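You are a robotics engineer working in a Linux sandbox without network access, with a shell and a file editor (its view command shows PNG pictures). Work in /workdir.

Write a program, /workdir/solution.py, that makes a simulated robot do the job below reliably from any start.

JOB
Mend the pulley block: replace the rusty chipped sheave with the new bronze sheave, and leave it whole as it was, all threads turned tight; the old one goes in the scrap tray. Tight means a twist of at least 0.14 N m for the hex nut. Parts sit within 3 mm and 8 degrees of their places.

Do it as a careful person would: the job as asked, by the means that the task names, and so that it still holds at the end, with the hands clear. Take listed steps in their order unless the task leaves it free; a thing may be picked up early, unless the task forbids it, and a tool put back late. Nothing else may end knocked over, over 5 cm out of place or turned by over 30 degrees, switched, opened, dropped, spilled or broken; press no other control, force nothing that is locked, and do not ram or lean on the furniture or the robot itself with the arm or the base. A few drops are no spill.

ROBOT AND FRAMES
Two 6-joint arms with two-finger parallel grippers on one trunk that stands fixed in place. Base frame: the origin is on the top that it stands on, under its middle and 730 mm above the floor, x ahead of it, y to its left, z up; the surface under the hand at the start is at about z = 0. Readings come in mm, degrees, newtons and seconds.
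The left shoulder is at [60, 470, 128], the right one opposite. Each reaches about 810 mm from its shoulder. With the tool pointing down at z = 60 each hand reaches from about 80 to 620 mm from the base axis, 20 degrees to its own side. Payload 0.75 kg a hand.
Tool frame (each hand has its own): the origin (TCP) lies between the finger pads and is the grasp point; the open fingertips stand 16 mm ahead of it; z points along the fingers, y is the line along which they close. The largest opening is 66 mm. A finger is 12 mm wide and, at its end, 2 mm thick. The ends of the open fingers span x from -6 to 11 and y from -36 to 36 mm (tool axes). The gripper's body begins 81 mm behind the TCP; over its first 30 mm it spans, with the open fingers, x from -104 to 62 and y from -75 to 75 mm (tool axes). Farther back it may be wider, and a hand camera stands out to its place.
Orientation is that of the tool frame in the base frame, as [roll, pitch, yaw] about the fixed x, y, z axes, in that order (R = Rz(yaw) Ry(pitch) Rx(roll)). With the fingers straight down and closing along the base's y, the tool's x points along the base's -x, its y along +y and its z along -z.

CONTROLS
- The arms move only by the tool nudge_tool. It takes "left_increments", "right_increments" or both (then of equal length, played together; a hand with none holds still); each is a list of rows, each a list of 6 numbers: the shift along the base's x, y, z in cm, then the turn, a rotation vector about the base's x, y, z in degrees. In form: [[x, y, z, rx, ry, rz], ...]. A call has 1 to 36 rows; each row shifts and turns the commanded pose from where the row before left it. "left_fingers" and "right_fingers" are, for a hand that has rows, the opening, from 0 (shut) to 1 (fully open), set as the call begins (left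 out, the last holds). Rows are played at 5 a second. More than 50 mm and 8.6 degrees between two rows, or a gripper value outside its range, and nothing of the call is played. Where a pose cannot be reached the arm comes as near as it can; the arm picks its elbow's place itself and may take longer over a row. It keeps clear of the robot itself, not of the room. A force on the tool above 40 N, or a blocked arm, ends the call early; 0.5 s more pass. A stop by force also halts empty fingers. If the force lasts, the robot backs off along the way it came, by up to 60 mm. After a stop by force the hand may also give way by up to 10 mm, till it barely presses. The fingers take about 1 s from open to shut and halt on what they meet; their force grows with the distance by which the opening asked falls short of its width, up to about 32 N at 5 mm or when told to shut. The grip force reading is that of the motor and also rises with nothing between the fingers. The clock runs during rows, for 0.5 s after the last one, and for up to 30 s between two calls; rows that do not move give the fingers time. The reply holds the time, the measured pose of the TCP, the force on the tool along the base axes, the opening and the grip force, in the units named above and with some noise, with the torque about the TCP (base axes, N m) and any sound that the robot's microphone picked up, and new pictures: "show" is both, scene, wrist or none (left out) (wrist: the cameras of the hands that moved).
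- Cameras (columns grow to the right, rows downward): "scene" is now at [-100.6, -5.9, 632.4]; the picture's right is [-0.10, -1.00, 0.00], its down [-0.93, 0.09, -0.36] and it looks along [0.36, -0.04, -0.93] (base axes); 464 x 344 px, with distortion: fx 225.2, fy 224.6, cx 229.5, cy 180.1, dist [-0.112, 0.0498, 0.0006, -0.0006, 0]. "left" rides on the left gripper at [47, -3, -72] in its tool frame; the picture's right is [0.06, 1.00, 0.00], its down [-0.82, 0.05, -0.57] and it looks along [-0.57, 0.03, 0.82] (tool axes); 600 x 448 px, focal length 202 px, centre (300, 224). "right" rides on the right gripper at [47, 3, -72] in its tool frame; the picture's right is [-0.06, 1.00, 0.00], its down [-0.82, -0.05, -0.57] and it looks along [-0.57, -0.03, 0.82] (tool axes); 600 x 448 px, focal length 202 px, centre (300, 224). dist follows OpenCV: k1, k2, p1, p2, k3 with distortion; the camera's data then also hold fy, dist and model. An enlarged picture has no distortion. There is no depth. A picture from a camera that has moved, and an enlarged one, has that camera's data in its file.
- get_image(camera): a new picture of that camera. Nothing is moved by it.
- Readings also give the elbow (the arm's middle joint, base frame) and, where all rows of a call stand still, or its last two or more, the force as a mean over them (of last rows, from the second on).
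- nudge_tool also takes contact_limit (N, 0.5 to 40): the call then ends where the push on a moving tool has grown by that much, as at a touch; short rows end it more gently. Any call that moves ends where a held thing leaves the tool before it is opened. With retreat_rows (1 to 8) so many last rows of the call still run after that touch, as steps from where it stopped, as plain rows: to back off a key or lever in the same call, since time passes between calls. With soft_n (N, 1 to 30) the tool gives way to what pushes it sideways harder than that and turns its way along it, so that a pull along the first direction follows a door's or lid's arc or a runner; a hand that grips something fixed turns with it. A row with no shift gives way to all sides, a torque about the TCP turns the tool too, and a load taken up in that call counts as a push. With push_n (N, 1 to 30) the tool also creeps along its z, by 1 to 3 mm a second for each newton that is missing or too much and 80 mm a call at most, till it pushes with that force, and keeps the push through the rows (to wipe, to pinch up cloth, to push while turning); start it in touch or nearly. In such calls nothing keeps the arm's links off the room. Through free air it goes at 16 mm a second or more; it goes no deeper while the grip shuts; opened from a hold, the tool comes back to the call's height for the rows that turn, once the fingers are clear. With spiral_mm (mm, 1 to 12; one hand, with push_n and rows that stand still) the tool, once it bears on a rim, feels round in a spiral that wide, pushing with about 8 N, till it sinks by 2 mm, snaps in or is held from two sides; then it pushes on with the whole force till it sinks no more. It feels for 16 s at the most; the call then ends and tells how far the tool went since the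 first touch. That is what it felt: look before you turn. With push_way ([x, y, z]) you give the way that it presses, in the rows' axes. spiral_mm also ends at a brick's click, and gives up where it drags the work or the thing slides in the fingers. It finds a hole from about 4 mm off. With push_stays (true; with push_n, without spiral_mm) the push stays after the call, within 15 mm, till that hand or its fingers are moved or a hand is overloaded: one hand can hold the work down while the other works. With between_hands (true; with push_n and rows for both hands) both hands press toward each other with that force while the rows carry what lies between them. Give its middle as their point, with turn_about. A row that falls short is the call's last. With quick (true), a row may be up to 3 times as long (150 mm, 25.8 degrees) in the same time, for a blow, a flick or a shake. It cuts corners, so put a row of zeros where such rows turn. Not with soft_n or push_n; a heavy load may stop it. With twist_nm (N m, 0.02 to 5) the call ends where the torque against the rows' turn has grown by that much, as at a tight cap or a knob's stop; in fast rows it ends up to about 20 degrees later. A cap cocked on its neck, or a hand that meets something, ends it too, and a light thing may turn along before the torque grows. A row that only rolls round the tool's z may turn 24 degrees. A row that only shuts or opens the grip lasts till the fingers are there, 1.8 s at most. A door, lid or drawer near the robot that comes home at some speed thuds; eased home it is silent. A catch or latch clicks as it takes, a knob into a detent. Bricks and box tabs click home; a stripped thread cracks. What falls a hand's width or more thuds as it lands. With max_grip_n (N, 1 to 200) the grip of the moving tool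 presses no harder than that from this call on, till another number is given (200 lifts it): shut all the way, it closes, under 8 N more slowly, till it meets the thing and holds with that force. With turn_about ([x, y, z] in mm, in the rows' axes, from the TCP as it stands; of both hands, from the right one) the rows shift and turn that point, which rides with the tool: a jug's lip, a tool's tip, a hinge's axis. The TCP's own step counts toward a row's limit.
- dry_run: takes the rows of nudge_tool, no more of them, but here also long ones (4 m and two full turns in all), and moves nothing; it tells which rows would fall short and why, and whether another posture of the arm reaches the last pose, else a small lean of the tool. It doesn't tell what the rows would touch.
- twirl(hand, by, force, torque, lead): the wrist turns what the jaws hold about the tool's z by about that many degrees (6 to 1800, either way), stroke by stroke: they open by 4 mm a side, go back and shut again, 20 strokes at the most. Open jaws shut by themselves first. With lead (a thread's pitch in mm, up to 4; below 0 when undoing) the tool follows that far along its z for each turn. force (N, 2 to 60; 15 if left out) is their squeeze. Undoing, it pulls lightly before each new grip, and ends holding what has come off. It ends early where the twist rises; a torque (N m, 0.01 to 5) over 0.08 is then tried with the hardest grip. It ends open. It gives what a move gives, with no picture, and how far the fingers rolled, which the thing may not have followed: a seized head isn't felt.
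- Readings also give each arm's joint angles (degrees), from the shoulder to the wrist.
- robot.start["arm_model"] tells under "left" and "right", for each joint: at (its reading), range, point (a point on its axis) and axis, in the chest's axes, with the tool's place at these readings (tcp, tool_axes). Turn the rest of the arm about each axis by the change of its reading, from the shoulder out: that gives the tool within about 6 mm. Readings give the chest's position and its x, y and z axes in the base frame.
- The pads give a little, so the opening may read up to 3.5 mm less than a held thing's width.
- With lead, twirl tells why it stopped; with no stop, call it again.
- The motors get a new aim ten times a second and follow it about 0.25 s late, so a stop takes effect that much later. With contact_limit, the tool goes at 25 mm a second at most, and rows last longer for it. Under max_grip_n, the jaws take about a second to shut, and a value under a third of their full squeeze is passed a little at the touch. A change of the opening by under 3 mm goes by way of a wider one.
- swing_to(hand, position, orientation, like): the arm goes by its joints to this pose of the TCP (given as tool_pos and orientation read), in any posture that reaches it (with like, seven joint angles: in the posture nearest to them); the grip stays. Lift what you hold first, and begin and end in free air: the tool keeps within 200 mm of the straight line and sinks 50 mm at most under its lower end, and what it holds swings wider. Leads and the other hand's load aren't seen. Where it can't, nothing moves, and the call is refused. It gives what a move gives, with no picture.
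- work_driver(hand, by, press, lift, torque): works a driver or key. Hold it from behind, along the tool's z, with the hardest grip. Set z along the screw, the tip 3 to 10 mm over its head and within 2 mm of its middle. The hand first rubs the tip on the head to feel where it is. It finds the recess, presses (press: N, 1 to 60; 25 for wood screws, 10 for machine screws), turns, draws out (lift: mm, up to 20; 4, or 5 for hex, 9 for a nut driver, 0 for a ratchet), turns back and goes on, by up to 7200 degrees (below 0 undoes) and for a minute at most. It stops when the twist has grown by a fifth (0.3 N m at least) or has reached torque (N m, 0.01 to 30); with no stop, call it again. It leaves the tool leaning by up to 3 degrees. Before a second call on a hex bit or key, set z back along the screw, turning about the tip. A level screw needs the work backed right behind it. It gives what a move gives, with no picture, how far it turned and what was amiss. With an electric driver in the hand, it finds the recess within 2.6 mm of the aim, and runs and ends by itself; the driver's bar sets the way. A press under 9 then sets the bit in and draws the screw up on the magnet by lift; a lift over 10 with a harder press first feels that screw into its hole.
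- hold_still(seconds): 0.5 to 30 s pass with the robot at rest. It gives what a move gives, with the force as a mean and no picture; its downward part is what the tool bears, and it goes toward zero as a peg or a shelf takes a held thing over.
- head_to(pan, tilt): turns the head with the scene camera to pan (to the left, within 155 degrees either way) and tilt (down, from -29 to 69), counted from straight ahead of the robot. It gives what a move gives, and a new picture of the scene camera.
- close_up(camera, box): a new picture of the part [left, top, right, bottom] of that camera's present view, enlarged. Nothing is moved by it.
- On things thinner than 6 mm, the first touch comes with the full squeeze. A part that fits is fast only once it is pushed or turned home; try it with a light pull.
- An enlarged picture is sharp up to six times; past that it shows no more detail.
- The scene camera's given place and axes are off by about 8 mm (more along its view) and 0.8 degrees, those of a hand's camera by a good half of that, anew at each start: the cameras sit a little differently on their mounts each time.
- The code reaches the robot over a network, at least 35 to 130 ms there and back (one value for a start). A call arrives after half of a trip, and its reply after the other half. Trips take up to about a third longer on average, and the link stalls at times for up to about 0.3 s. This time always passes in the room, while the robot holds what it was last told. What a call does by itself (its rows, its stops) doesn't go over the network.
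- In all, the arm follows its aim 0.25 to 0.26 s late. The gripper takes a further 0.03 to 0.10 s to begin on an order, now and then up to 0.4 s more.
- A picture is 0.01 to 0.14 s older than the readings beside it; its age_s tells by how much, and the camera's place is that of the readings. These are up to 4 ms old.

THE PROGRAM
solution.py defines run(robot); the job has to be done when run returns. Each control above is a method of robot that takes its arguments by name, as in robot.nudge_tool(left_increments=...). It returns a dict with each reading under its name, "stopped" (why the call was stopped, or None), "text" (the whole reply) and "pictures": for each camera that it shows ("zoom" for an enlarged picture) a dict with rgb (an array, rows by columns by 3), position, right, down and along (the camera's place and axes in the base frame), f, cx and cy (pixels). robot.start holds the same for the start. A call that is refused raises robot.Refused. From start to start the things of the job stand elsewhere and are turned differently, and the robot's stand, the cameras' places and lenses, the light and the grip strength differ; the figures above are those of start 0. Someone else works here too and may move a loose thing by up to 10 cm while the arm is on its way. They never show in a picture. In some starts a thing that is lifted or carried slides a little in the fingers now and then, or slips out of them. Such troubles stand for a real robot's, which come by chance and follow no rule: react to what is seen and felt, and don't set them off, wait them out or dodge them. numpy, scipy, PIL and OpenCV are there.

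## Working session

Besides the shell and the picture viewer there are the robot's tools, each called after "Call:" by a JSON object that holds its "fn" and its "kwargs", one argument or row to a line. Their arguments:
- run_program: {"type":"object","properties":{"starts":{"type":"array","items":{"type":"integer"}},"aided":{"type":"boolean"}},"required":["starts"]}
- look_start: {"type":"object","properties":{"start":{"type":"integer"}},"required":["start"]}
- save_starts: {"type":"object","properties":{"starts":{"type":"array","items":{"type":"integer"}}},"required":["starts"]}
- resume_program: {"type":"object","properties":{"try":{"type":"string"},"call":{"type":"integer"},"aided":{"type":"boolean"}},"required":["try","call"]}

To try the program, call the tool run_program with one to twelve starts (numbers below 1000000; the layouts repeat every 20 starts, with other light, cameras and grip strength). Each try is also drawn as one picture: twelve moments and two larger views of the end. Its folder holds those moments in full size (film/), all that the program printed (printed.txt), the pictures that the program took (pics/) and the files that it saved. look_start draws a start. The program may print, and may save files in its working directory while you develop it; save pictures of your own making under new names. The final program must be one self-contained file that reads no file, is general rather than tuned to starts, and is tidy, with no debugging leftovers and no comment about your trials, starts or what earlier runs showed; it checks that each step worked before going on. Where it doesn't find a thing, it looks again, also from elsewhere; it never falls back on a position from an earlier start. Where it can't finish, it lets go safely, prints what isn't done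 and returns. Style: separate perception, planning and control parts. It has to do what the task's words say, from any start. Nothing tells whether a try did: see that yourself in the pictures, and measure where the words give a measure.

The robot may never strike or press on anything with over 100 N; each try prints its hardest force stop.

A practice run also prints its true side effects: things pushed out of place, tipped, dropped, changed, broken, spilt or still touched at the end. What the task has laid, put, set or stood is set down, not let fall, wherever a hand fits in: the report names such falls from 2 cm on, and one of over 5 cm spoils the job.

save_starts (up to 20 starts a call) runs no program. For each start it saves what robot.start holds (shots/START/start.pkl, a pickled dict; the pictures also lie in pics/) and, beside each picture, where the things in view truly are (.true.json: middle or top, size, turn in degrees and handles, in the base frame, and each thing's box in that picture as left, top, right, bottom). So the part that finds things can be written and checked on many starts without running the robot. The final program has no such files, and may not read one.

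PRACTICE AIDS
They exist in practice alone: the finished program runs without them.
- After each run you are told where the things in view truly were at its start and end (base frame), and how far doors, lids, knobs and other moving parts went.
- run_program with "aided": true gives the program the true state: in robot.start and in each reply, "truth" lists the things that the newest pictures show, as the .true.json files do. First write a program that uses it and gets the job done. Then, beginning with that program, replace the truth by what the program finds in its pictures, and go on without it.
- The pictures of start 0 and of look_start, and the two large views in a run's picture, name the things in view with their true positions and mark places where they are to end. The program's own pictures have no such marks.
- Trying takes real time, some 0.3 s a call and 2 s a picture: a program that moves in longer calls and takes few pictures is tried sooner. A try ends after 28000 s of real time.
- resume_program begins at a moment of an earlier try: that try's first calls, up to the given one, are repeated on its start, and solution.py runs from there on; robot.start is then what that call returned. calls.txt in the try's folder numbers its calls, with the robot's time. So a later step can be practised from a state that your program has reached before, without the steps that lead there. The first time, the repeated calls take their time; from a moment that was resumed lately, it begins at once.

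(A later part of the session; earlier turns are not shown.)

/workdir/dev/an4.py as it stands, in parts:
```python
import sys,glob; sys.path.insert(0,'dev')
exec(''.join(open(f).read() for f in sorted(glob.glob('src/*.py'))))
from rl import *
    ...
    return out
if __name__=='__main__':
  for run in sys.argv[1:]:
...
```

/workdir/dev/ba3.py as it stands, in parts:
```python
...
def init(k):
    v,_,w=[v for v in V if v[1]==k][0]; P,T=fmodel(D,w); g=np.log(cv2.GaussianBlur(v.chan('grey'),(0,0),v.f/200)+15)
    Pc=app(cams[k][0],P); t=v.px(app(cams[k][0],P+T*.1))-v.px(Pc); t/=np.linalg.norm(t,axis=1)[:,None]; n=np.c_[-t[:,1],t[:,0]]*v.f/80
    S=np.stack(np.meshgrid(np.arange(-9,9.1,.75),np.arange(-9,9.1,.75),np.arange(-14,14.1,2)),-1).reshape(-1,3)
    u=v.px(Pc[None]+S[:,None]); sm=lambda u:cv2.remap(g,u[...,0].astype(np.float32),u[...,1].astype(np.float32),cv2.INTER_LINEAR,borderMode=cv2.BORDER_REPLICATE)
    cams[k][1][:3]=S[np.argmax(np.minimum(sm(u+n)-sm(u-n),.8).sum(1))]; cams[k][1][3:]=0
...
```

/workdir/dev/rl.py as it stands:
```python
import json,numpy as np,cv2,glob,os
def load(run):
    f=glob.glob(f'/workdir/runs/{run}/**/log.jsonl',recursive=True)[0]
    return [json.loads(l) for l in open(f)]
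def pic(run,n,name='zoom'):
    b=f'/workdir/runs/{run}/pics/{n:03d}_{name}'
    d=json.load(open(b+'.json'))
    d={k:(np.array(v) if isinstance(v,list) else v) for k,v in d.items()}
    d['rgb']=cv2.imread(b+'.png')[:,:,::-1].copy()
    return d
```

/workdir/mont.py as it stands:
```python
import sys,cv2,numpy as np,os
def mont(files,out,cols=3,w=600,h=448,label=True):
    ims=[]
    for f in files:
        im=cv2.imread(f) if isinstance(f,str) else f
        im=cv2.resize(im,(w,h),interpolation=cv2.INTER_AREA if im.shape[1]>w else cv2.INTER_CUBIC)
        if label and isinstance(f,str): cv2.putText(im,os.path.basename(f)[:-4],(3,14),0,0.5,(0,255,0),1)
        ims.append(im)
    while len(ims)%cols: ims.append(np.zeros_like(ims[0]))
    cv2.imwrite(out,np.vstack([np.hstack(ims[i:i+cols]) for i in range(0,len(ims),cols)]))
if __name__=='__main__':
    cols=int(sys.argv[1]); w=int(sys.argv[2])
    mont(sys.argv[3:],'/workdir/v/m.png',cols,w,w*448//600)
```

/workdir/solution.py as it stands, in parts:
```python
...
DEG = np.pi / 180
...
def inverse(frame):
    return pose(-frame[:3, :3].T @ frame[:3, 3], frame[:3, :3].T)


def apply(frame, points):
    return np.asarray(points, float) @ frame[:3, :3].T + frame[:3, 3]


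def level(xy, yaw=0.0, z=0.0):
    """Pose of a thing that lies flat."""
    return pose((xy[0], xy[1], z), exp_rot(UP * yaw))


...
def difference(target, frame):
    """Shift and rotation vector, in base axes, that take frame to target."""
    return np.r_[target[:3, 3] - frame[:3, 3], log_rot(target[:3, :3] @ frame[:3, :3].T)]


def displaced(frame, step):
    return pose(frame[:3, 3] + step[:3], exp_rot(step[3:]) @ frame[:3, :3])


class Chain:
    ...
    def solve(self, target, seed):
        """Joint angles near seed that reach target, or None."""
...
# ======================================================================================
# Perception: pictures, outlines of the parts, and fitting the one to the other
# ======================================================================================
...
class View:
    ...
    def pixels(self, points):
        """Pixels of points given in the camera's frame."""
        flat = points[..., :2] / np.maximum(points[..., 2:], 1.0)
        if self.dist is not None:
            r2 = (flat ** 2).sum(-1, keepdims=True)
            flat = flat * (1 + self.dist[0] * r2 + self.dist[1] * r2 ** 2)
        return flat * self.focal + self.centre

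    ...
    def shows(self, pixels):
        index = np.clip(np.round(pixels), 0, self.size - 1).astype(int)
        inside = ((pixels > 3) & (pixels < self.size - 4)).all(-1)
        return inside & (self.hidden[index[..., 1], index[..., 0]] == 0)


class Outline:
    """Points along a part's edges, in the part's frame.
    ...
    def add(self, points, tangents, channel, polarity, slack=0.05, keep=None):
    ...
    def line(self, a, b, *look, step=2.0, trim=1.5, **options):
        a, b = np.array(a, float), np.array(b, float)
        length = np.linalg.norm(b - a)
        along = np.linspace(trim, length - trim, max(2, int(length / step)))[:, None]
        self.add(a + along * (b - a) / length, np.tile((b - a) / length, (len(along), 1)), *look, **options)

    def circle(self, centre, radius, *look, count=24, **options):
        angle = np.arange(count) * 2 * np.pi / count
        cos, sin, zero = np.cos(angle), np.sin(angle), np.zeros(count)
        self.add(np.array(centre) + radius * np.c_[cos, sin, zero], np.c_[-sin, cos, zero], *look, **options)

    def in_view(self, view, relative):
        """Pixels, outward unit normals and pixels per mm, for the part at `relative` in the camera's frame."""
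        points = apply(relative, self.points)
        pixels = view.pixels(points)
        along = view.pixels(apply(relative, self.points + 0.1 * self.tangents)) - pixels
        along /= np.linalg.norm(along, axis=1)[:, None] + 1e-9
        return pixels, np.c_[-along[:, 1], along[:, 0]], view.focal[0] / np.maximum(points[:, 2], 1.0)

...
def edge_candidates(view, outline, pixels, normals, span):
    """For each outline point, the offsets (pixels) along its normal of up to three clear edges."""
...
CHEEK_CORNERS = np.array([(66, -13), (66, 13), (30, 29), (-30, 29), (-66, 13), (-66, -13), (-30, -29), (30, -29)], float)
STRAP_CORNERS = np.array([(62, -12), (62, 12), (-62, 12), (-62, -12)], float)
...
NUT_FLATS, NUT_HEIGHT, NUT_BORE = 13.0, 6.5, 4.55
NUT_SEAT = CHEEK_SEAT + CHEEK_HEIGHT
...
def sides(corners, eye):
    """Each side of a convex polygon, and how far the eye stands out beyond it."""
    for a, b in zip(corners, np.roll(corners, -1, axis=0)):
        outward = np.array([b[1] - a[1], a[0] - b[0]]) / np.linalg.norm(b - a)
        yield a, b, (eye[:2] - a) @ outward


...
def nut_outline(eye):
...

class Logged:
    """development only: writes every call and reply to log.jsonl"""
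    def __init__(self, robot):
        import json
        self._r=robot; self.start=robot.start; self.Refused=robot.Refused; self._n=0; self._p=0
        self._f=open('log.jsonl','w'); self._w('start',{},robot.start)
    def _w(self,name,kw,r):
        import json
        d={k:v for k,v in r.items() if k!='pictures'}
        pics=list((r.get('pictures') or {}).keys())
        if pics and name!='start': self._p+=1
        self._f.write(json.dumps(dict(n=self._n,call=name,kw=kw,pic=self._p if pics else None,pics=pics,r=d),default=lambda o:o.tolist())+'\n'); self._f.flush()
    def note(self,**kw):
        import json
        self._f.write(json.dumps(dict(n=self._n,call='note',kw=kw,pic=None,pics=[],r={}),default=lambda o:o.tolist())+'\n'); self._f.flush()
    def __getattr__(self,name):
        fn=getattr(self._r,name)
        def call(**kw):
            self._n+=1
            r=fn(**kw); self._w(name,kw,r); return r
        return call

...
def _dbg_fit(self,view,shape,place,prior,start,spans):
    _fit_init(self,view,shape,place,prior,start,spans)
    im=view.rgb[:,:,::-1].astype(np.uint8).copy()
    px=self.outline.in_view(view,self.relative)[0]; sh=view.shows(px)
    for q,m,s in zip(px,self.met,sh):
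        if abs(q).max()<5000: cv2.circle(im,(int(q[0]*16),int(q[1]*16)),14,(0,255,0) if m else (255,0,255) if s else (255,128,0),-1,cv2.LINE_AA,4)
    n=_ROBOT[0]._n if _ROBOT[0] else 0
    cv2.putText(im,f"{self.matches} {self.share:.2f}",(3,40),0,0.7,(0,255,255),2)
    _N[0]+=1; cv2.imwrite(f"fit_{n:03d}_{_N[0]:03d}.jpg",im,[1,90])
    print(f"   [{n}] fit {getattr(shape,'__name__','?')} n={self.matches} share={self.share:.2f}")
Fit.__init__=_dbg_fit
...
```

```bash
cd /workdir; sed -e "s/('hex ', \[23[89].0, -2[12].0, 44.0\], -4[12].0, 0), //" runs/008_start13/out.txt | cut -c1-260 | sed -n 6,100p
```

```text
block True [266.6  -47.72   0.  ] -41.5
   [7] r move to [301.  -78.2  71.5] err [-0.6  0.5 -2.8] [-0.3  0.1  0.1] F [-3.5 -6.1 -3.4] w 40.1 
   [8] fit closed_block_outline n=240 share=0.89
block True [267.3  -47.53   0.  ] -41.9
   [9] fit nut_outline n=39 share=0.56
nut [ 0.45 -0.06] -29.72186290241645
   [10] r move to [301.8 -78.6  57.7] err [-0.2  1.5  0.5] [0.4 0.  0.1] F [ 0.   0.8 -0.7] w 40.1 
   [11] r trim err [-0.2  0.3  0.9] [-0.2 -0.3  0.3] dq [ 0.2 -0.  -0.  -0.6  0.4  0.2] sag [-0.1 -0.1  0.1  0.2  0.  -0. ]
   [12] r trim err [ 0.1 -0.   0.4] [-0.5 -0.1 -0. ] dq [-0.   0.2 -0.3 -0.   0.4  0.3] sag [-0.1 -0.2  0.2  0.2 -0.2 -0. ]
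0 w 12.0 p [302.   -78.04  59.16] j6 -139.4 F [-1.6 -0.9  2.5] M [ 0.2   0.04 -0.04] t 30.4
   [17] fit closed_block_outline n=248 share=0.86
block True [266.93 -48.97   0.  ] -41.0
1 w 12.0 p [301.27 -80.38  59.3 ] j6 -139.1 F [-1.3 -1.6 -0.7] M [0.27 0.03 0.01] t 39.4
2 w 12.0 p [303.86 -79.25  61.17] j6 -139.6 F [ 1.9  2.  -0.5] M [-0.14  0.02  0.01] t 47.8
   [26] fit closed_block_outline n=253 share=0.87
block True [267.13 -50.89   0.  ] -40.8
3 w 12.0 p [303.04 -80.5   62.33] j6 -139.6 F [-0.1  0.4 -3.3] M [-0.05 -0.12  0.01] t 56.5
4 w 12.0 p [303.13 -80.2   63.73] j6 -139.7 F [-3.5 -4.4 -3.1] M [ 0.16 -0.19  0.04] t 65.2
   [35] fit closed_block_outline n=251 share=0.85
block True [267.49 -50.88   0.  ] -40.7
   [37] r trim err [ 1.9 -0.9 -0.7] [-0.3 -0.1 -0.2] dq [-0.3  0.   0.4  0.1 -0.4 -0.8] sag [ 0.1 -0.1  0.   0.1  0.2  0.1]
   [38] r trim err [ 0.9  0.1 -0.8] [ 0.1  0.3 -0.2] dq [-0.   0.   0.   0.5 -0.1 -0.3] sag [ 0.1 -0.1  0.   0.2  0.2 -0. ]
   [39] r trim err [-0.5 -0.7  0.2] [-0.1  0.8  0.1] dq [-0.1 -0.1 -0.   0.4  0.5 -0.5] sag [ 0.1 -0.1  0.   0.1  0.1  0.1]
   [40] r trim err [-0.3 -0.5  0.4] [ 0.   0.7 -0. ] dq [-0.  -0.  -0.  -0.  -0.1  0.2] sag [ 0.1 -0.1  0.   0.1 -0.   0. ]
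5 w 12.0 p [301.83 -80.73  64.16] j6 -139.4 F [-4.7 -7.3  0.8] M [ 0.02 -0.06 -0.01] t 82.1
6 w 12.0 p [303.21 -80.47  65.34] j6 -139.4 F [-0.7 -2.2 -0.3] M [-0.13 -0.11  0.05] t 90.6
   [49] fit closed_block_outline n=247 share=0.84
block True [267.37 -50.99   0.  ] -40.9
   [51] r trim err [-0.2  0.2 -2.4] [-0.2  0.9  0.2] dq [ 0.   0.5 -0.1  0.1  0.4 -0.8] sag [ 0.1 -0.3  0.1  0.1 -0.   0.1]
   [52] r trim err [-0.2  0.1  0.1] [-0.1  0.9 -0.1] dq [ 0.  -0.3 -0.  -0.   0.2  0.3] sag [ 0.1 -0.3  0.1  0.1 -0.   0.1]
7 w 12.0 p [302.68 -80.53  65.35] j6 -139.3 F [-1.2 -3.5 -0.3] M [ 0.17 -0.18  0.  ] t 104.1
   [55] get_image t=None: taken | stopped: None
[('hook', [309.0, -82.0, 26.0], -42.0, 0), ('hex ', [307.0, -83.0, 51.0], 166.0, 2)]
   [56] r move to [302.7 -80.5  77.3] err [0.8 0.9 0.5] [ 0.4 -0.2  0.1] F [ 1.7  1.7 -0.5] w 12.0 
   [57] get_image t=None: taken | stopped: None
lifted w 12.0 p [303.44 -79.64  77.88] j6 -139.4 F [ 1.7  1.7 -0.5] M [-0.16  0.12 -0.02] t 106.4 [('hook', [309.0, -82.0, 26.0], -42.0, 0), ('hex ', [308.0, -82.0, 64.0], 166.0, 2)]
   [58] fit loose_nut_outline n=45 share=0.60
held [-1.22 -0.08 16.44] [ 0.09 -3.25  0.28]
   [59] r move to [ 240.  -130.    77.3] err [0.4 1.4 0.5] [ 0.5 -0.3  0.2] F [-0.3 -2.1 -1.1] w 12.0 
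   [60] r move to [ 240.  -130.    20.4] err [0.2 1.7 0.3] [ 0.2 -0.2 -0.1] F [ 0.1  0.6 -0.8] w 12.0 
down w 12.0 p [ 239.86 -128.71   17.74] j6 0.1 F [-1.6 -3.8  0.2] M [ 0.23 -0.07  0.01] t 115.9
   [64] r move to [ 240. -130.   80.] err [-0.3 -0.2 -0.6] [-0.2  0.2  0.1] F [-2.1 -1.6 -1.8] w 25.9 
   [65] get_image t=None: taken | stopped: None
[('hook', [309.0, -82.0, 26.0], -42.0, 0), ('hex ', [244.0, -130.0, 3.0], 31.0, 0)]
   [66] r move to [ 240. -130.   56.] err [-1.  -0.1 -1.1] [ 0.1  0.2 -0. ] F [ 1.8  2.2 -0.9] w 36.0 
   [67] fit loose_nut_outline n=67 share=0.67
nut [ 238.14 -132.28    0.  ] -117.81684493727457
   [68] r move to [ 238.1 -132.3   25. ] err [-0.1 -0.9  0.5] [-0.  -0.  -0.2] F [-1.9 -3.2 -1.2] w 36.0 
   [69] fit loose_nut_outline n=68 share=0.68
nut [ 237.55 -132.29    0.  ] -118.00496655257973
   [70] r move to [ 237.6 -132.3   17.3] err [ 0.4  0.1 -0.9] [-0.1  0.2  0. ] F [ 0.2 -0.3 -2.6] w 36.0 
   [71] r trim err [-0.4 -0.  -0.7] [-0.1  0.4  0. ] dq [ 0.  -0.  -0.   0.2  0.1 -0.1] sag [ 0.1 -0.4  0.1 -0.1  0.1  0.2]
   [72] fit loose_nut_outline n=66 share=0.66
nut [ 237.94 -131.52    0.  ] -117.92301926291572
   [73] r trim err [-0.3  0.4  1.3] [ 0.1  0.3 -0. ] dq [ 0.  -0.3 -0.   0.   0.1 -0. ] sag [ 0.1 -0.3  0.1 -0.2  0.1  0.2]
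   [74] r trim err [ 0.7 -1.2 -0. ] [-0.4  0.2  0. ] dq [-0.   0.2 -0.  -0.5  0.2  0.2] sag [ 0.1 -0.3  0.1  0.  -0.   0.1]
   [75] r trim err [-0.1  0.1  0.2] [-0.1  0.4 -0. ] dq [-0.  -0.  -0.   0.5 -0.2 -0.3] sag [ 0.1 -0.3  0.1 -0.1 -0.   0.2]
grip w 12.0 p [ 238.44 -131.13   17.24] j6 0.2 F [ 1.7  2.7 -0.5] M [-0.21  0.15 -0.05] t 133.1 [ 0.55  0.2  17.24]
   [77] r move to [ 237.9 -131.5   85. ] err [-1.5 -0.2 -0.8] [ 0.3 -0.1  0.2] F [-0.4  0.  -1.5] w 12.0 
   [78] fit loose_nut_outline n=52 share=0.69
held [ 0.47 -0.01 17.34] [ 0.32  0.21 -0.17]
   [79] r move to [302.6 -81.1  84.1] err [ 0.6  0.8 -0.3] [-0.1 -0.2 -0.1] F [0.5 0.5 0. ] w 12.0 
   [80] fit closed_block_outline n=221 share=0.99
block True [265.83 -50.78   0.  ] -40.9
   [81] r move to [301.2 -80.7  71.6] err [1.1 0.5 0.9] [ 0.4  0.  -0.2] F [2.4 4.3 0. ] w 12.0 
   [82] r trim err [-0.4  0.7  2.3] [ 0.4  0.3 -0. ] dq [ 0.1 -0.  -0.   0.3  0.2 -0.2] sag [ 0.1 -0.1  0.  -0.1  0.3  0.1]
   [83] r trim err [-0.2 -0.3 -3.8] [-0.4  0.5  0.1] dq [ 0.   0.8 -0.  -0.3  0.   0. ] sag [ 0.  -0.3  0.  -0.1  0.3  0.1]
   [84] r trim err [ 0.5 -0.8  2.4] [0.  0.2 0.1] dq [-0.1 -0.8  0.  -0.   0.2 -0.1] sag [ 0.1 -0.2  0.  -0.1  0.2  0.2]
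   [85] r trim err [ 0.2 -0.4  2.5] [ 0.2  0.4 -0. ] dq [-0.1 -0.  -0.   0.3 -0.  -0.1] sag [ 0.1 -0.   0.  -0.1  0.   0.2]
   [86] r trim err [-0.1  0.8 -0.3] [ 0.3  0.6 -0.4] dq [ 0.   0.4 -0.   0.2 -0.3  0.3] sag [ 0.1 -0.   0.  -0.2  0.1  0.1]
   [87] r trim err [ 0.6 -0.  -0.1] [ 0.1  0.4 -0.1] dq [-0.  -0.  -0.  -0.3  0.1 -0.2] sag [ 0.1 -0.   0.  -0.1  0.2  0. ]
   [88] fit closed_block_outline n=200 share=1.00
block True [266.14 -50.58   0.  ] -40.9
miss [-0.46 -0.14  0.  ]
   [91] get_image t=None: taken | stopped: None
sunk [ 0.05  0.04 -1.41] w 12.0 p [301.43 -80.7   66.73] j6 63.7 F [-1.9 -3.4 11.1] M [-0.1   0.15  0.03] t 154.4 [('hook', [309.0, -82.0, 26.0], -42.0, 0), ('hex ', [308.0, -83.0, 51.0], -36.0, 0)]
   [95] get_image t=None: taken | stopped: None
0 True w 12.0 p [300.97 -80.95  66.38] j6 164.3 F [-0.2 -0.2 11.4] M [-0.2   0.15  0.04] t 157.2 [('hook', [309.0, -82.0, 26.0], -41.0, 0), ('hex ', [308.0, -83.0, 51.0], -137.0, 0)]
   [100] nudge_tool t=167.2: stopped in row 14 (right hand): the torque grew by the amount asked; the commanded pose is now the measured one | stopped: stopped in row 14 (right hand): the torque grew by the amount asked; the commanded pose is now the measured 
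   [101] get_image t=None: taken | stopped: None
1 False w 12.0 p [300.91 -80.32  58.23] j6 128.2 F [-1.4 -3.9 -3.1] M [ 0.15 -0.26 -0.02] t 167.2 [('hook', [310.0, -82.0, 26.0], -42.0, 0), ('hex ', [308.0, -83.0, 50.0], -41.0, 0)]
twist 131.2 w 12.0 p [300.87 -80.53  58.34] j6 130.7 F [-4.1 -6.3 -5.6] M [ 0.22 -0.21  0.06] t 169.1 
twist 134.2 w 12.0 p [300.96 -80.51  58.21] j6 133.6 F [1.5 3.9 4.7] M [-0.09  0.14  0.05] t 170.9 
   [108] get_image t=None: taken | stopped: None
twist 137.2 w 12.0 p [300.94 -80.47  58.32] j6 137.1 F [-2.4 -4.1 -2.3] M [ 0.26 -0.03  0.02] t 172.7 [('hook', [309.0, -82.0, 26.0], -42.0, 0), ('hex ', [308.0, -83.0, 50.0], -50.0, 0)]
twist 140.2 w 12.0 p [300.93 -80.44  58.34] j6 139.7 F [-2.3 -1.9  0.4] M [ 0.04 -0.16  0.04] t 174.6 
twist 143.2 w 12.0 p [301.06 -80.41  58.33] j6 143.0 F [-1.8 -2.2  0. ] M [ 0.14 -0.03 -0.01] t 176.5 
   [115] get_image t=None: taken | stopped: None
twist 146.2 w 12.0 p [301.06 -80.37  58.3 ] j6 146.3 F [-2.8 -3.8 -2.6] M [ 0.27 -0.09  0.  ] t 178.3 [('hook', [310.0, -82.0, 26.0], -42.0, 0), ('hex ', [308.0, -83.0, 50.0], -59.0, 0)]
twist 149.2 w 12.0 p [301.06 -80.37  58.32] j6 148.9 F [-0.5  0.8  0.8] M [-0.16 -0.05  0.02] t 180.2 
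twist 152.2 w 12.0 p [301.07 -80.39  58.29] j6 152.2 F [-2.1 -3.5 -2.6] M [ 0.24 -0.08  0.02] t 182.0 
   [122] get_image t=None: taken | stopped: None
twist 155.2 w 12.0 p [301.05 -80.41  58.34] j6 155.3 F [-1.8 -3.  -3.4] M [ 0.24 -0.11  0.03] t 183.8 [('hook', [309.0, -82.0, 26.0], -42.0, 0), ('hex ', [308.0, -83.0, 50.0], -68.0, 0)]
twist 158.2 w 12.0 p [301.04 -80.36  58.31] j6 158.5 F [-0.9 -1.7 -1.2] M [ 0.17 -0.04  0.  ] t 185.7 
twist 161.2 w 12.0 p [301.05 -80.44  58.31] j6 161.3 F [1.6 1.8 0. ] M [-0.17 -0.01  0.03] t 187.6 
```

```bash
cd /workdir; cat > dev/calls.py <<'E'
import sys; sys.path.insert(0,'/workdir/dev')
from rl import *
run,a,b=sys.argv[1],int(sys.argv[2]),int(sys.argv[3]); side=sys.argv[4] if len(sys.argv)>4 else 'right'
for e in load(run):
    r=e['r']
    if a<=e['n']<=b and 'clock' in r:
        kw=e['kw']; rows=kw.get(side+'_increments')
        print(e['n'],e['call'][:5],np.round(np.sum(rows,0),1) if rows else '',{k:round(v,2) for k,v in kw.items() if isinstance(v,(int,float))},r['clock'],r[side+'_tool_pos'],'j6',r[side+'_joint angles'][6],'w',r[side+'_gripper_width'],r[side+'_grip_force'],'F',r[side+'_wrist_force'],'M',r[side+'_wrist_torque'])
E
python3 dev/calls.py 008_start19 10 16; python3 dev/calls.py 008_start9 10 14; python3 mont.py 3 600 runs/008_start19/fit_00[89]*.jpg runs/008_start19/fit_016*.jpg runs/008_start13/fit_0{58,67,72,78,88}*.jpg $(ls runs/008_start13/pics/*zoom.png | sed -n 17p)
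```

```text
10 nudge [-0.  -0.1 -1.4  0.1 -0.2 -4.5] {} 22.5 [308.6, -57.7, 53.9] j6 139.4 w 40.0 0.1 F [-0.5, -0.7, -2.2] M [0.19, -0.14, -0.02]
11 nudge [-0.   0.   0.   0.2  0.   0. ] {} 24.3 [308.5, -56.9, 54.6] j6 139.4 w 40.0 0.1 F [0.8, 1.2, 0.4] M [0.04, -0.01, 0.0]
12 nudge [0. 0. 0. 0. 0. 0.] {'right_fingers': 0.0} 25.2 [309.0, -57.5, 54.7] j6 139.6 w 24.0 33.0 F [1.4, 1.6, -0.2] M [-0.08, 0.04, -0.02]
13 nudge [ 0.000e+00  0.000e+00  1.000e-01 -9.300e+00  2.000e-01  2.792e+02] {} 28.4 [308.5, -58.3, 55.0] j6 -138.8 w 24.0 33.2 F [1.1, 3.3, 1.0] M [-0.14, 0.06, -0.2]
14 nudge [0. 0. 0. 0. 0. 0.] {'right_fingers': 0.33} 29.2 [308.7, -58.3, 55.1] j6 -139.5 w 24.0 10.7 F [0.8, 0.2, -0.2] M [-0.1, -0.05, -0.1]
15 nudge [ 0.000e+00  0.000e+00  0.000e+00  1.000e+01 -2.000e-01 -2.998e+02] {} 30.4 [309.1, -57.1, 55.5] j6 -97.2 w 24.8 0.2 F [1.0, 1.7, 0.8] M [0.01, 0.01, 0.01]
10 nudge [  0.   -0.2  -1.4  -0.3   1.  -23.4] {} 21.4 [296.7, -99.3, 55.1] j6 158.2 w 40.1 0.0 F [-2.0, -1.9, -1.7] M [0.0, -0.04, 0.0]
11 nudge [0. 0. 0. 0. 0. 0.] {'right_fingers': 0.0} 22.4 [298.4, -98.7, 54.9] j6 158.3 w 23.8 32.9 F [1.7, 3.3, 0.0] M [-0.16, 0.09, -0.05]
12 nudge [ 0.000e+00  0.000e+00  1.000e-01 -1.000e-01 -1.770e+01  2.976e+02] {} 25.8 [298.7, -100.4, 55.8] j6 -140.1 w 12.2 32.9 F [-0.3, -1.1, -0.4] M [-0.14, 0.2, 0.08]
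13 nudge [0. 0. 0. 0. 0. 0.] {'right_fingers': 0.33} 26.8 [298.8, -100.2, 56.0] j6 -140.2 w 22.1 0.2 F [-2.5, -4.6, -2.9] M [0.01, -0.01, -0.01]
14 nudge [ 0.000e+00  0.000e+00  0.000e+00  1.000e-01  1.790e+01 -2.995e+02] {} 30.0 [298.9, -99.7, 56.5] j6 159.4 w 22.1 0.1 F [2.2, 2.0, 1.1] M [-0.1, 0.13, -0.07]
```

View /workdir/v/m.png

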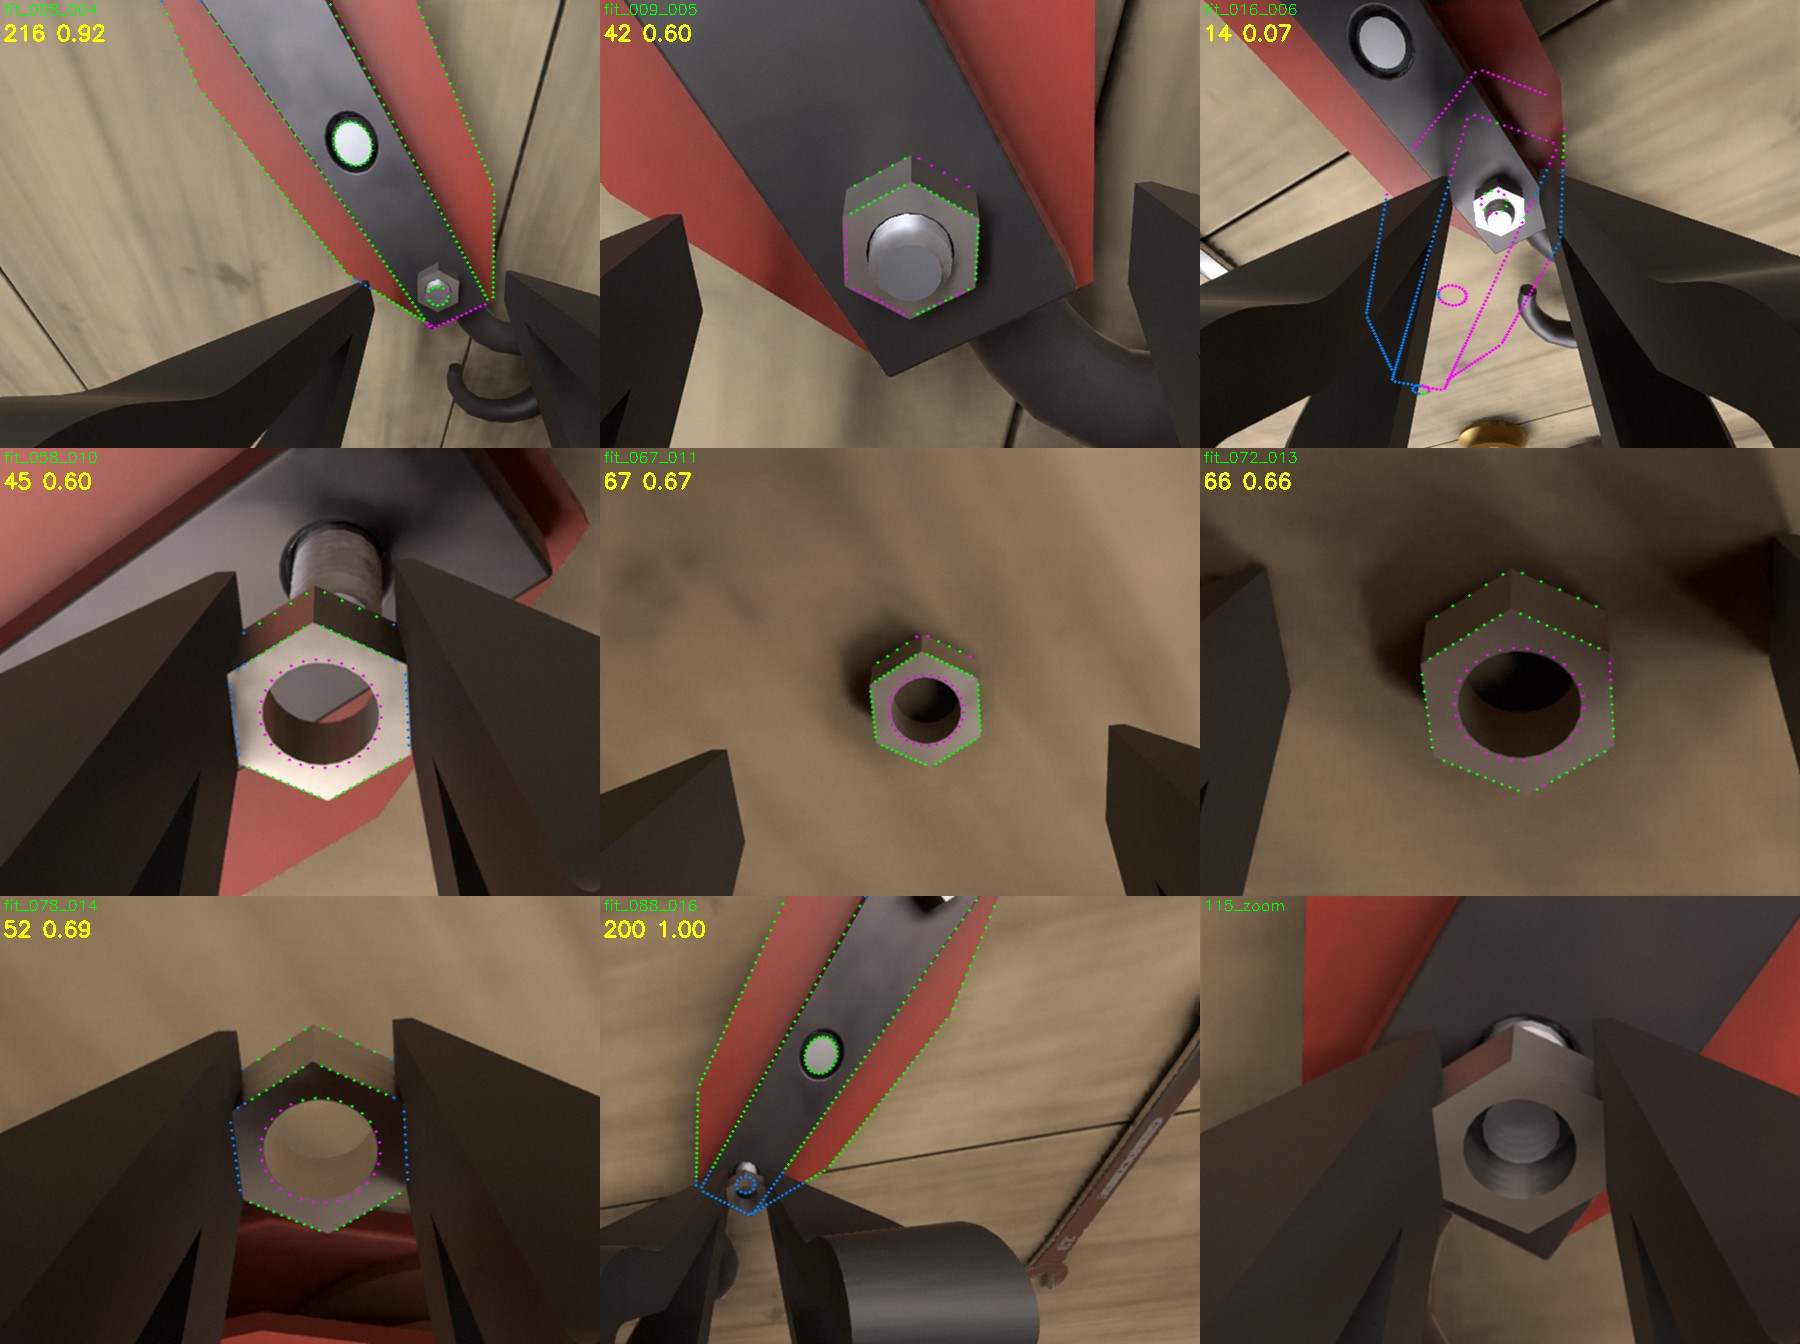

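```bash
cd /workdir; cat > dev/replay.py <<'E'
"""replays a run's own solution.py on its logged replies and collects every Fit"""
import sys,os,glob,pickle,io,contextlib,tempfile; sys.path.insert(0,'/workdir/dev')
from rl import *
class End(BaseException): pass
class Fake:
    class Refused(Exception): pass
    def __init__(s,run,upto=10**9):
        s.run=run; s.L=[e for e in load(run) if e['call']!='note']; s.i=0; s.upto=upto
        s.nums=sorted({int(os.path.basename(f).split('_')[0]) for f in glob.glob(f'/workdir/runs/{run}/pics/*.png')})
        s.start=s.reply(s.L[0]); s._n=0
    def reply(s,e):
        r=dict(e['r'])
        if e['pics']:
            if e['pic']>=len(s.nums): raise End
            r['pictures']={p:pic(s.run,s.nums[e['pic']],p) for p in e['pics']}
        return r
    def note(s,**k): pass
    def __getattr__(s,name):
        def call(**kw):
            s.i+=1
            if s.i>=len(s.L) or s.L[s.i]['call']!=name or s.i>s.upto: raise End
            s._n=s.L[s.i]['n']
            if 'refused' in s.L[s.i]['r']: raise s.Refused(s.L[s.i]['r']['refused'])
            return s.reply(s.L[s.i])
        return call
def fits(run,upto=10**9):
    src=open(f'/workdir/runs/{run}/solution.py').read().split('\nclass Logged')[0]
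    G={}; exec(src,G); out=[]; F=Fake(run,upto); init=G['Fit'].__init__
    def hook(self,view,shape,*a,**k):
        init(self,view,shape,*a,**k)
        out.append(dict(run=run,n=F._n,shape=getattr(shape,'__name__','?'),rel=self.relative,share=self.share,matches=self.matches,hidden=view.hidden.copy(),camera=view.camera,
            pic=dict(rgb=view.rgb.astype(np.uint8),f=view.focal[0],cx=view.centre[0]+.5,cy=view.centre[1]+.5,position=view.camera[:3,3],right=view.camera[:3,0],down=view.camera[:3,1],along=view.camera[:3,2])))
    G['Fit'].__init__=hook
    with contextlib.redirect_stdout(io.StringIO()):
        try: G['run'](F)
        except (End,Exception) as e: pass
    return out
def view_of(f,G):
    v=G['View'](f['pic']); v.hidden=f['hidden']; return v
if __name__=='__main__':
    out=[]
    for run in sys.argv[2:]:
        o=fits(run); print(run,len(o)); out+=o
    pickle.dump(out,open(sys.argv[1],'wb'))
E
python3 dev/replay.py /tmp/f1.pkl 006_start17 006_start37 006_start5 006_start7 007_start1 007_start13 007_start9 008_start1 008_start9 008_start13 008_start19
cat > dev/ba4.py <<'E'
import sys,glob,pickle; sys.path.insert(0,'dev')
exec(''.join(open(f).read() for f in sorted(glob.glob('src/*.py'))))
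from replay import view_of
from scipy.optimize import least_squares
np.set_printoptions(precision=2,suppress=True,linewidth=200)
def bundle(F,model,P0,sig,rounds=(0.8,0.5,0.4)):
    """model(P,eye,f)->Outline ; shared parameters P (dict)"""
    names=list(P0); P=np.array([P0[k] for k in names],float); base=P.copy(); S=np.array([sig.get(k,1.0) for k in names])
    V=[view_of(f,globals()) for f in F]; R=[f['rel'].copy() for f in F]
    for span in rounds:
        Hs=np.diag(1/S**2); g=-(P-base)/S**2; keep=[]; allr=[]
        for f,v,rel in zip(F,V,R):
            eye=inverse(rel)[:3,3]; o=model(dict(zip(names,P)),eye,f); px,nm,sc=o.in_view(v,rel); sh=v.shows(px)
            c=edge_candidates(v,o,px,nm,max(2,span*np.median(sc))); m=np.take_along_axis(c,np.abs(c).argmin(1)[:,None],1)[:,0]
            ok=sh&(np.abs(m)<100); m=np.where(ok,m,0)
            Jp=[]
            for i in range(len(P)):
                o2=model(dict(zip(names,P+1e-4*np.eye(len(P))[i])),eye,f)
                Jp.append(((o2.in_view(v,rel)[0]-px)*nm).sum(1)/1e-4 if len(o2.points)==len(o.points) else np.zeros(len(px)))
            Jp=np.array(Jp).T; Jx=np.array([((v.pixels(apply(displaced(rel,1e-5*np.eye(6)[i]),o.points))-px)*nm).sum(1)/1e-5 for i in range(6)]).T
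            noise=np.hypot(0.3,o.slack*sc); w=ok/noise**2/8; Px=np.diag(1/np.r_[30,30,30,[f.get('tilt',0.3)*DEG]*3]**2); x0=difference(rel,f['rel']); dx=np.zeros(6)
            for it in range(4):
                ww=w/(1+((m-Jx@dx)/np.maximum(2.5*noise,0.4*span*sc))**2)**2
                Hx=Jx.T@(Jx*ww[:,None])+Px; gx=Jx.T@(ww*m)-Px@x0; dx=np.linalg.solve(Hx,gx)
            C=Jp.T@(Jx*ww[:,None]); Hs+=Jp.T@(Jp*ww[:,None])-C@np.linalg.solve(Hx,C.T); g+=Jp.T@(ww*m)-C@dx; keep.append((Hx,gx,C)); allr+=list(np.abs((m-Jx@dx)/sc)[ok])
        dP=np.linalg.solve(Hs,g); P+=dP
        R=[displaced(r,np.linalg.solve(Hx,gx-C.T@dP)) for r,(Hx,gx,C) in zip(R,keep)]
    print('median resid',np.median(allr).round(3),' '.join(f'{k}={p:.2f}±{s:.2f}' for k,p,s in zip(names,P,np.sqrt(np.diag(np.linalg.inv(Hs))))))
    return dict(zip(names,P)),R,V
def overlay(v,o,rel):
    im=v.rgb[:,:,::-1].astype(np.uint8).copy(); px,nm,sc=o.in_view(v,rel); c=np.abs(edge_candidates(v,o,px,nm,3)).min(1)
    for q,s,m in zip(px,v.shows(px),c<3*np.hypot(0.3,o.slack*sc)):
        if abs(q).max()<5000: cv2.circle(im,(int(q[0]*16),int(q[1]*16)),14,(255,128,0) if not s else (0,255,0) if m else (255,0,255),-1,cv2.LINE_AA,4)
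    return im
if __name__=='__main__':
    A=pickle.load(open('/tmp/f1.pkl','rb'))
    F=[f for f in A if f['shape']=='closed_block_outline' and f['share']>0.7]
    def model(P,eye,f):
        o=Outline(); a,b,c,d=P['x1'],P['y1'],P['x2'],P['y2']
        cs=np.array([(a,-b),(a,b),(c,d),(-c,d),(-a,b),(-a,-b),(-c,-d),(c,-d)])
        for (p,q,_),(p0,q0,beyond) in zip(sides(cs,eye),sides(CHEEK_CORNERS,eye)):
            st=np.linalg.norm(p-q)/(int(np.linalg.norm(p0-q0)/2)+.5)
            if beyond<0:
                if p0[0]!=q0[0] or -beyond<0.35*(eye[2]-NUT_SEAT): o.line((*p,P['zt']),(*q,P['zt']),'red',1,step=st)
            else: o.line((*p,P['zb']),(*q,P['zb']),'red',1,slack=0.1+2*beyond/eye[2],step=st)
        a,b=P['sx'],P['sy']
        for (p,q,_),(_,_,beyond) in zip(sides(np.array([(a,-b),(a,b),(-a,b),(-a,-b)]),eye),sides(STRAP_CORNERS,eye)):
            z=P['zs'] if beyond<0 else P['zs2']
            o.line((*p,z),(*q,z),'red',-1,slack=0.05 if beyond<0 else 0.3,step=2.03)
        o.circle((0,0,P['zp']),P['rp'],'grey',1)
        for e in(-1,1):
            o.circle((e*46,0,P['zst']),P['rst'],'grey',0,count=12,slack=0.1)
            if f['n']<16 and not f['run'].startswith('008') or f['n']<10:
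                fr=level((e*46,0),30*DEG,NUT_SEAT); n=nut_outline(apply(inverse(fr),eye)); o.add(apply(fr,n.points*(P['nut'],P['nut'],1)),n.tangents@fr[:3,:3].T,'grey',0)
        return o
    P,R,V=bundle(F,model,dict(x1=66,y1=13,x2=30,y2=29,zt=33.5,zb=1.5,sx=62,sy=12,zs=40.5,zs2=40.5,zp=40.8,rp=4.95,zst=50.8,rst=3.3,nut=1.0),dict(nut=0.01,zb=3,zs2=3),(0.8,0.6,0.4,0.4,0.4))
    for f,r in zip(F,R): print(f['run'],f['n'],inverse(r)[:3,3].round(0),inverse(r)[:3,3]-inverse(f['rel'])[:3,3],end=' | \n')
    F=[f for f in A if f['shape']=='loose_nut_outline' and f['share']>0.55 and f['run'][-2:] in('13','t1')]
    def model(P,eye,f):
        o=nut_outline(eye); o.points[:,2]=NUT_HEIGHT-(NUT_HEIGHT-o.points[:,2])*P['h']/NUT_HEIGHT; o.circle((0,0,NUT_HEIGHT),P['r'],'grey',0,count=30); return o
    P,R,V=bundle(F,model,dict(h=6.5,r=4.3),{})
    for f,r in zip(F,R): print(f['run'],f['n'],inverse(r)[:3,3].round(0),inverse(r)[:3,3]-inverse(f['rel'])[:3,3])
E
python3 dev/ba4.py
```

```text
006_start17 0
006_start37 0
006_start5 0
006_start7 0
007_start1 7
007_start13 7
007_start9 7
008_start1 10
008_start9 22
008_start13 17
008_start19 18
median resid 0.063 x1=65.98±0.05 y1=12.99±0.04 x2=29.92±0.06 y2=29.04±0.03 zt=32.59±0.09 zb=3.64±0.64 sx=61.73±0.04 sy=11.87±0.02 zs=40.01±0.07 zs2=39.91±0.16 zp=39.84±0.08 rp=4.93±0.01 zst=50.19±0.10 rst=3.27±0.03 nut=1.02±0.00
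007_start1 6 [ 56.   5. 188.] [-0.98  0.28 -0.47] | 
007_start1 11 [  5. -36. 145.] [-0.6   0.17 -0.86] | 
007_start1 16 [  1. -22. 131.] [-0.24  0.1  -0.8 ] | 
007_start13 6 [ 55.  -9. 188.] [ 0.21  0.37 -1.02] | 
007_start13 14 [ 12.  37. 148.] [-0.03 -0.17 -1.07] | 
007_start13 23 [  5.  27. 134.] [ 0.04 -0.07 -0.8 ] | 
007_start9 6 [ 50.  -1. 184.] [-0.33 -0.   -0.9 ] | 
007_start9 9 [ -1.  10. 141.] [ 0.14 -0.13 -0.83] | 
007_start9 15 [  7.  26. 128.] [-0.05 -0.14 -0.73] | 
008_start1 6 [ 54.   5. 187.] [-0.92  0.09 -0.58] | 
008_start1 8 [  6. -40. 145.] [-0.23  0.11 -0.9 ] | 
008_start1 16 [ -1. -17. 133.] [ 0.01 -0.06 -0.85] | 
008_start1 25 [ -2. -16. 136.] [-0.15  0.03 -0.79] | 
008_start1 36 [ -2. -16. 137.] [-0.11  0.06 -0.81] | 
008_start1 45 [ -2. -17. 140.] [-0.01 -0.07 -0.82] | 
008_start9 6 [ 51.   0. 184.] [-0.21  0.06 -0.97] | 
008_start9 8 [ -4.   8. 142.] [ 0.18 -0.2  -0.79] | 
008_start13 6 [ 54.  -9. 189.] [ 0.05  0.59 -0.97] | 
008_start13 8 [  7.  34. 144.] [-0.12 -0.08 -1.27] | 
008_start13 17 [ 27.  46. 133.] [-0.05 -0.   -1.11] | 
008_start13 26 [ 26.  47. 136.] [ 0.19 -0.17 -1.13] | 
008_start13 35 [ 26.  47. 139.] [ 0.2  -0.21 -1.06] | 
008_start13 49 [ 28.  47. 141.] [ 0.2  -0.22 -1.12] | 
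008_start13 80 [  3. -21. 160.] [ 0.18 -0.09 -0.87] | 
008_start13 88 [  3. -22. 146.] [ 0.06 -0.03 -0.87] | 
008_start13 133 [ 28.  51. 194.] [-0.21 -0.01 -1.13] | 
008_start19 6 [ 43.  -7. 175.] [-0.05  0.63 -0.92] | 
008_start19 8 [  7.  23. 133.] [ 0.12 -0.08 -0.81] | 
median resid 0.017 h=6.50±0.18 r=4.28±0.01
008_start1 56 [49. -3. 92.] [-0.04  0.   -0.17]
008_start13 58 [45. -6. 95.] [-0.08  0.05 -0.56]
008_start13 67 [ 51.  -6. 130.] [ 0.   -0.   -0.01]
008_start13 69 [ 50.  -5. 102.] [ 0.01  0.04 -0.06]
008_start13 72 [49. -6. 93.] [-0.05  0.06 -0.15]
008_start13 78 [49. -5. 93.] [-0.14  0.07 -0.21]
```

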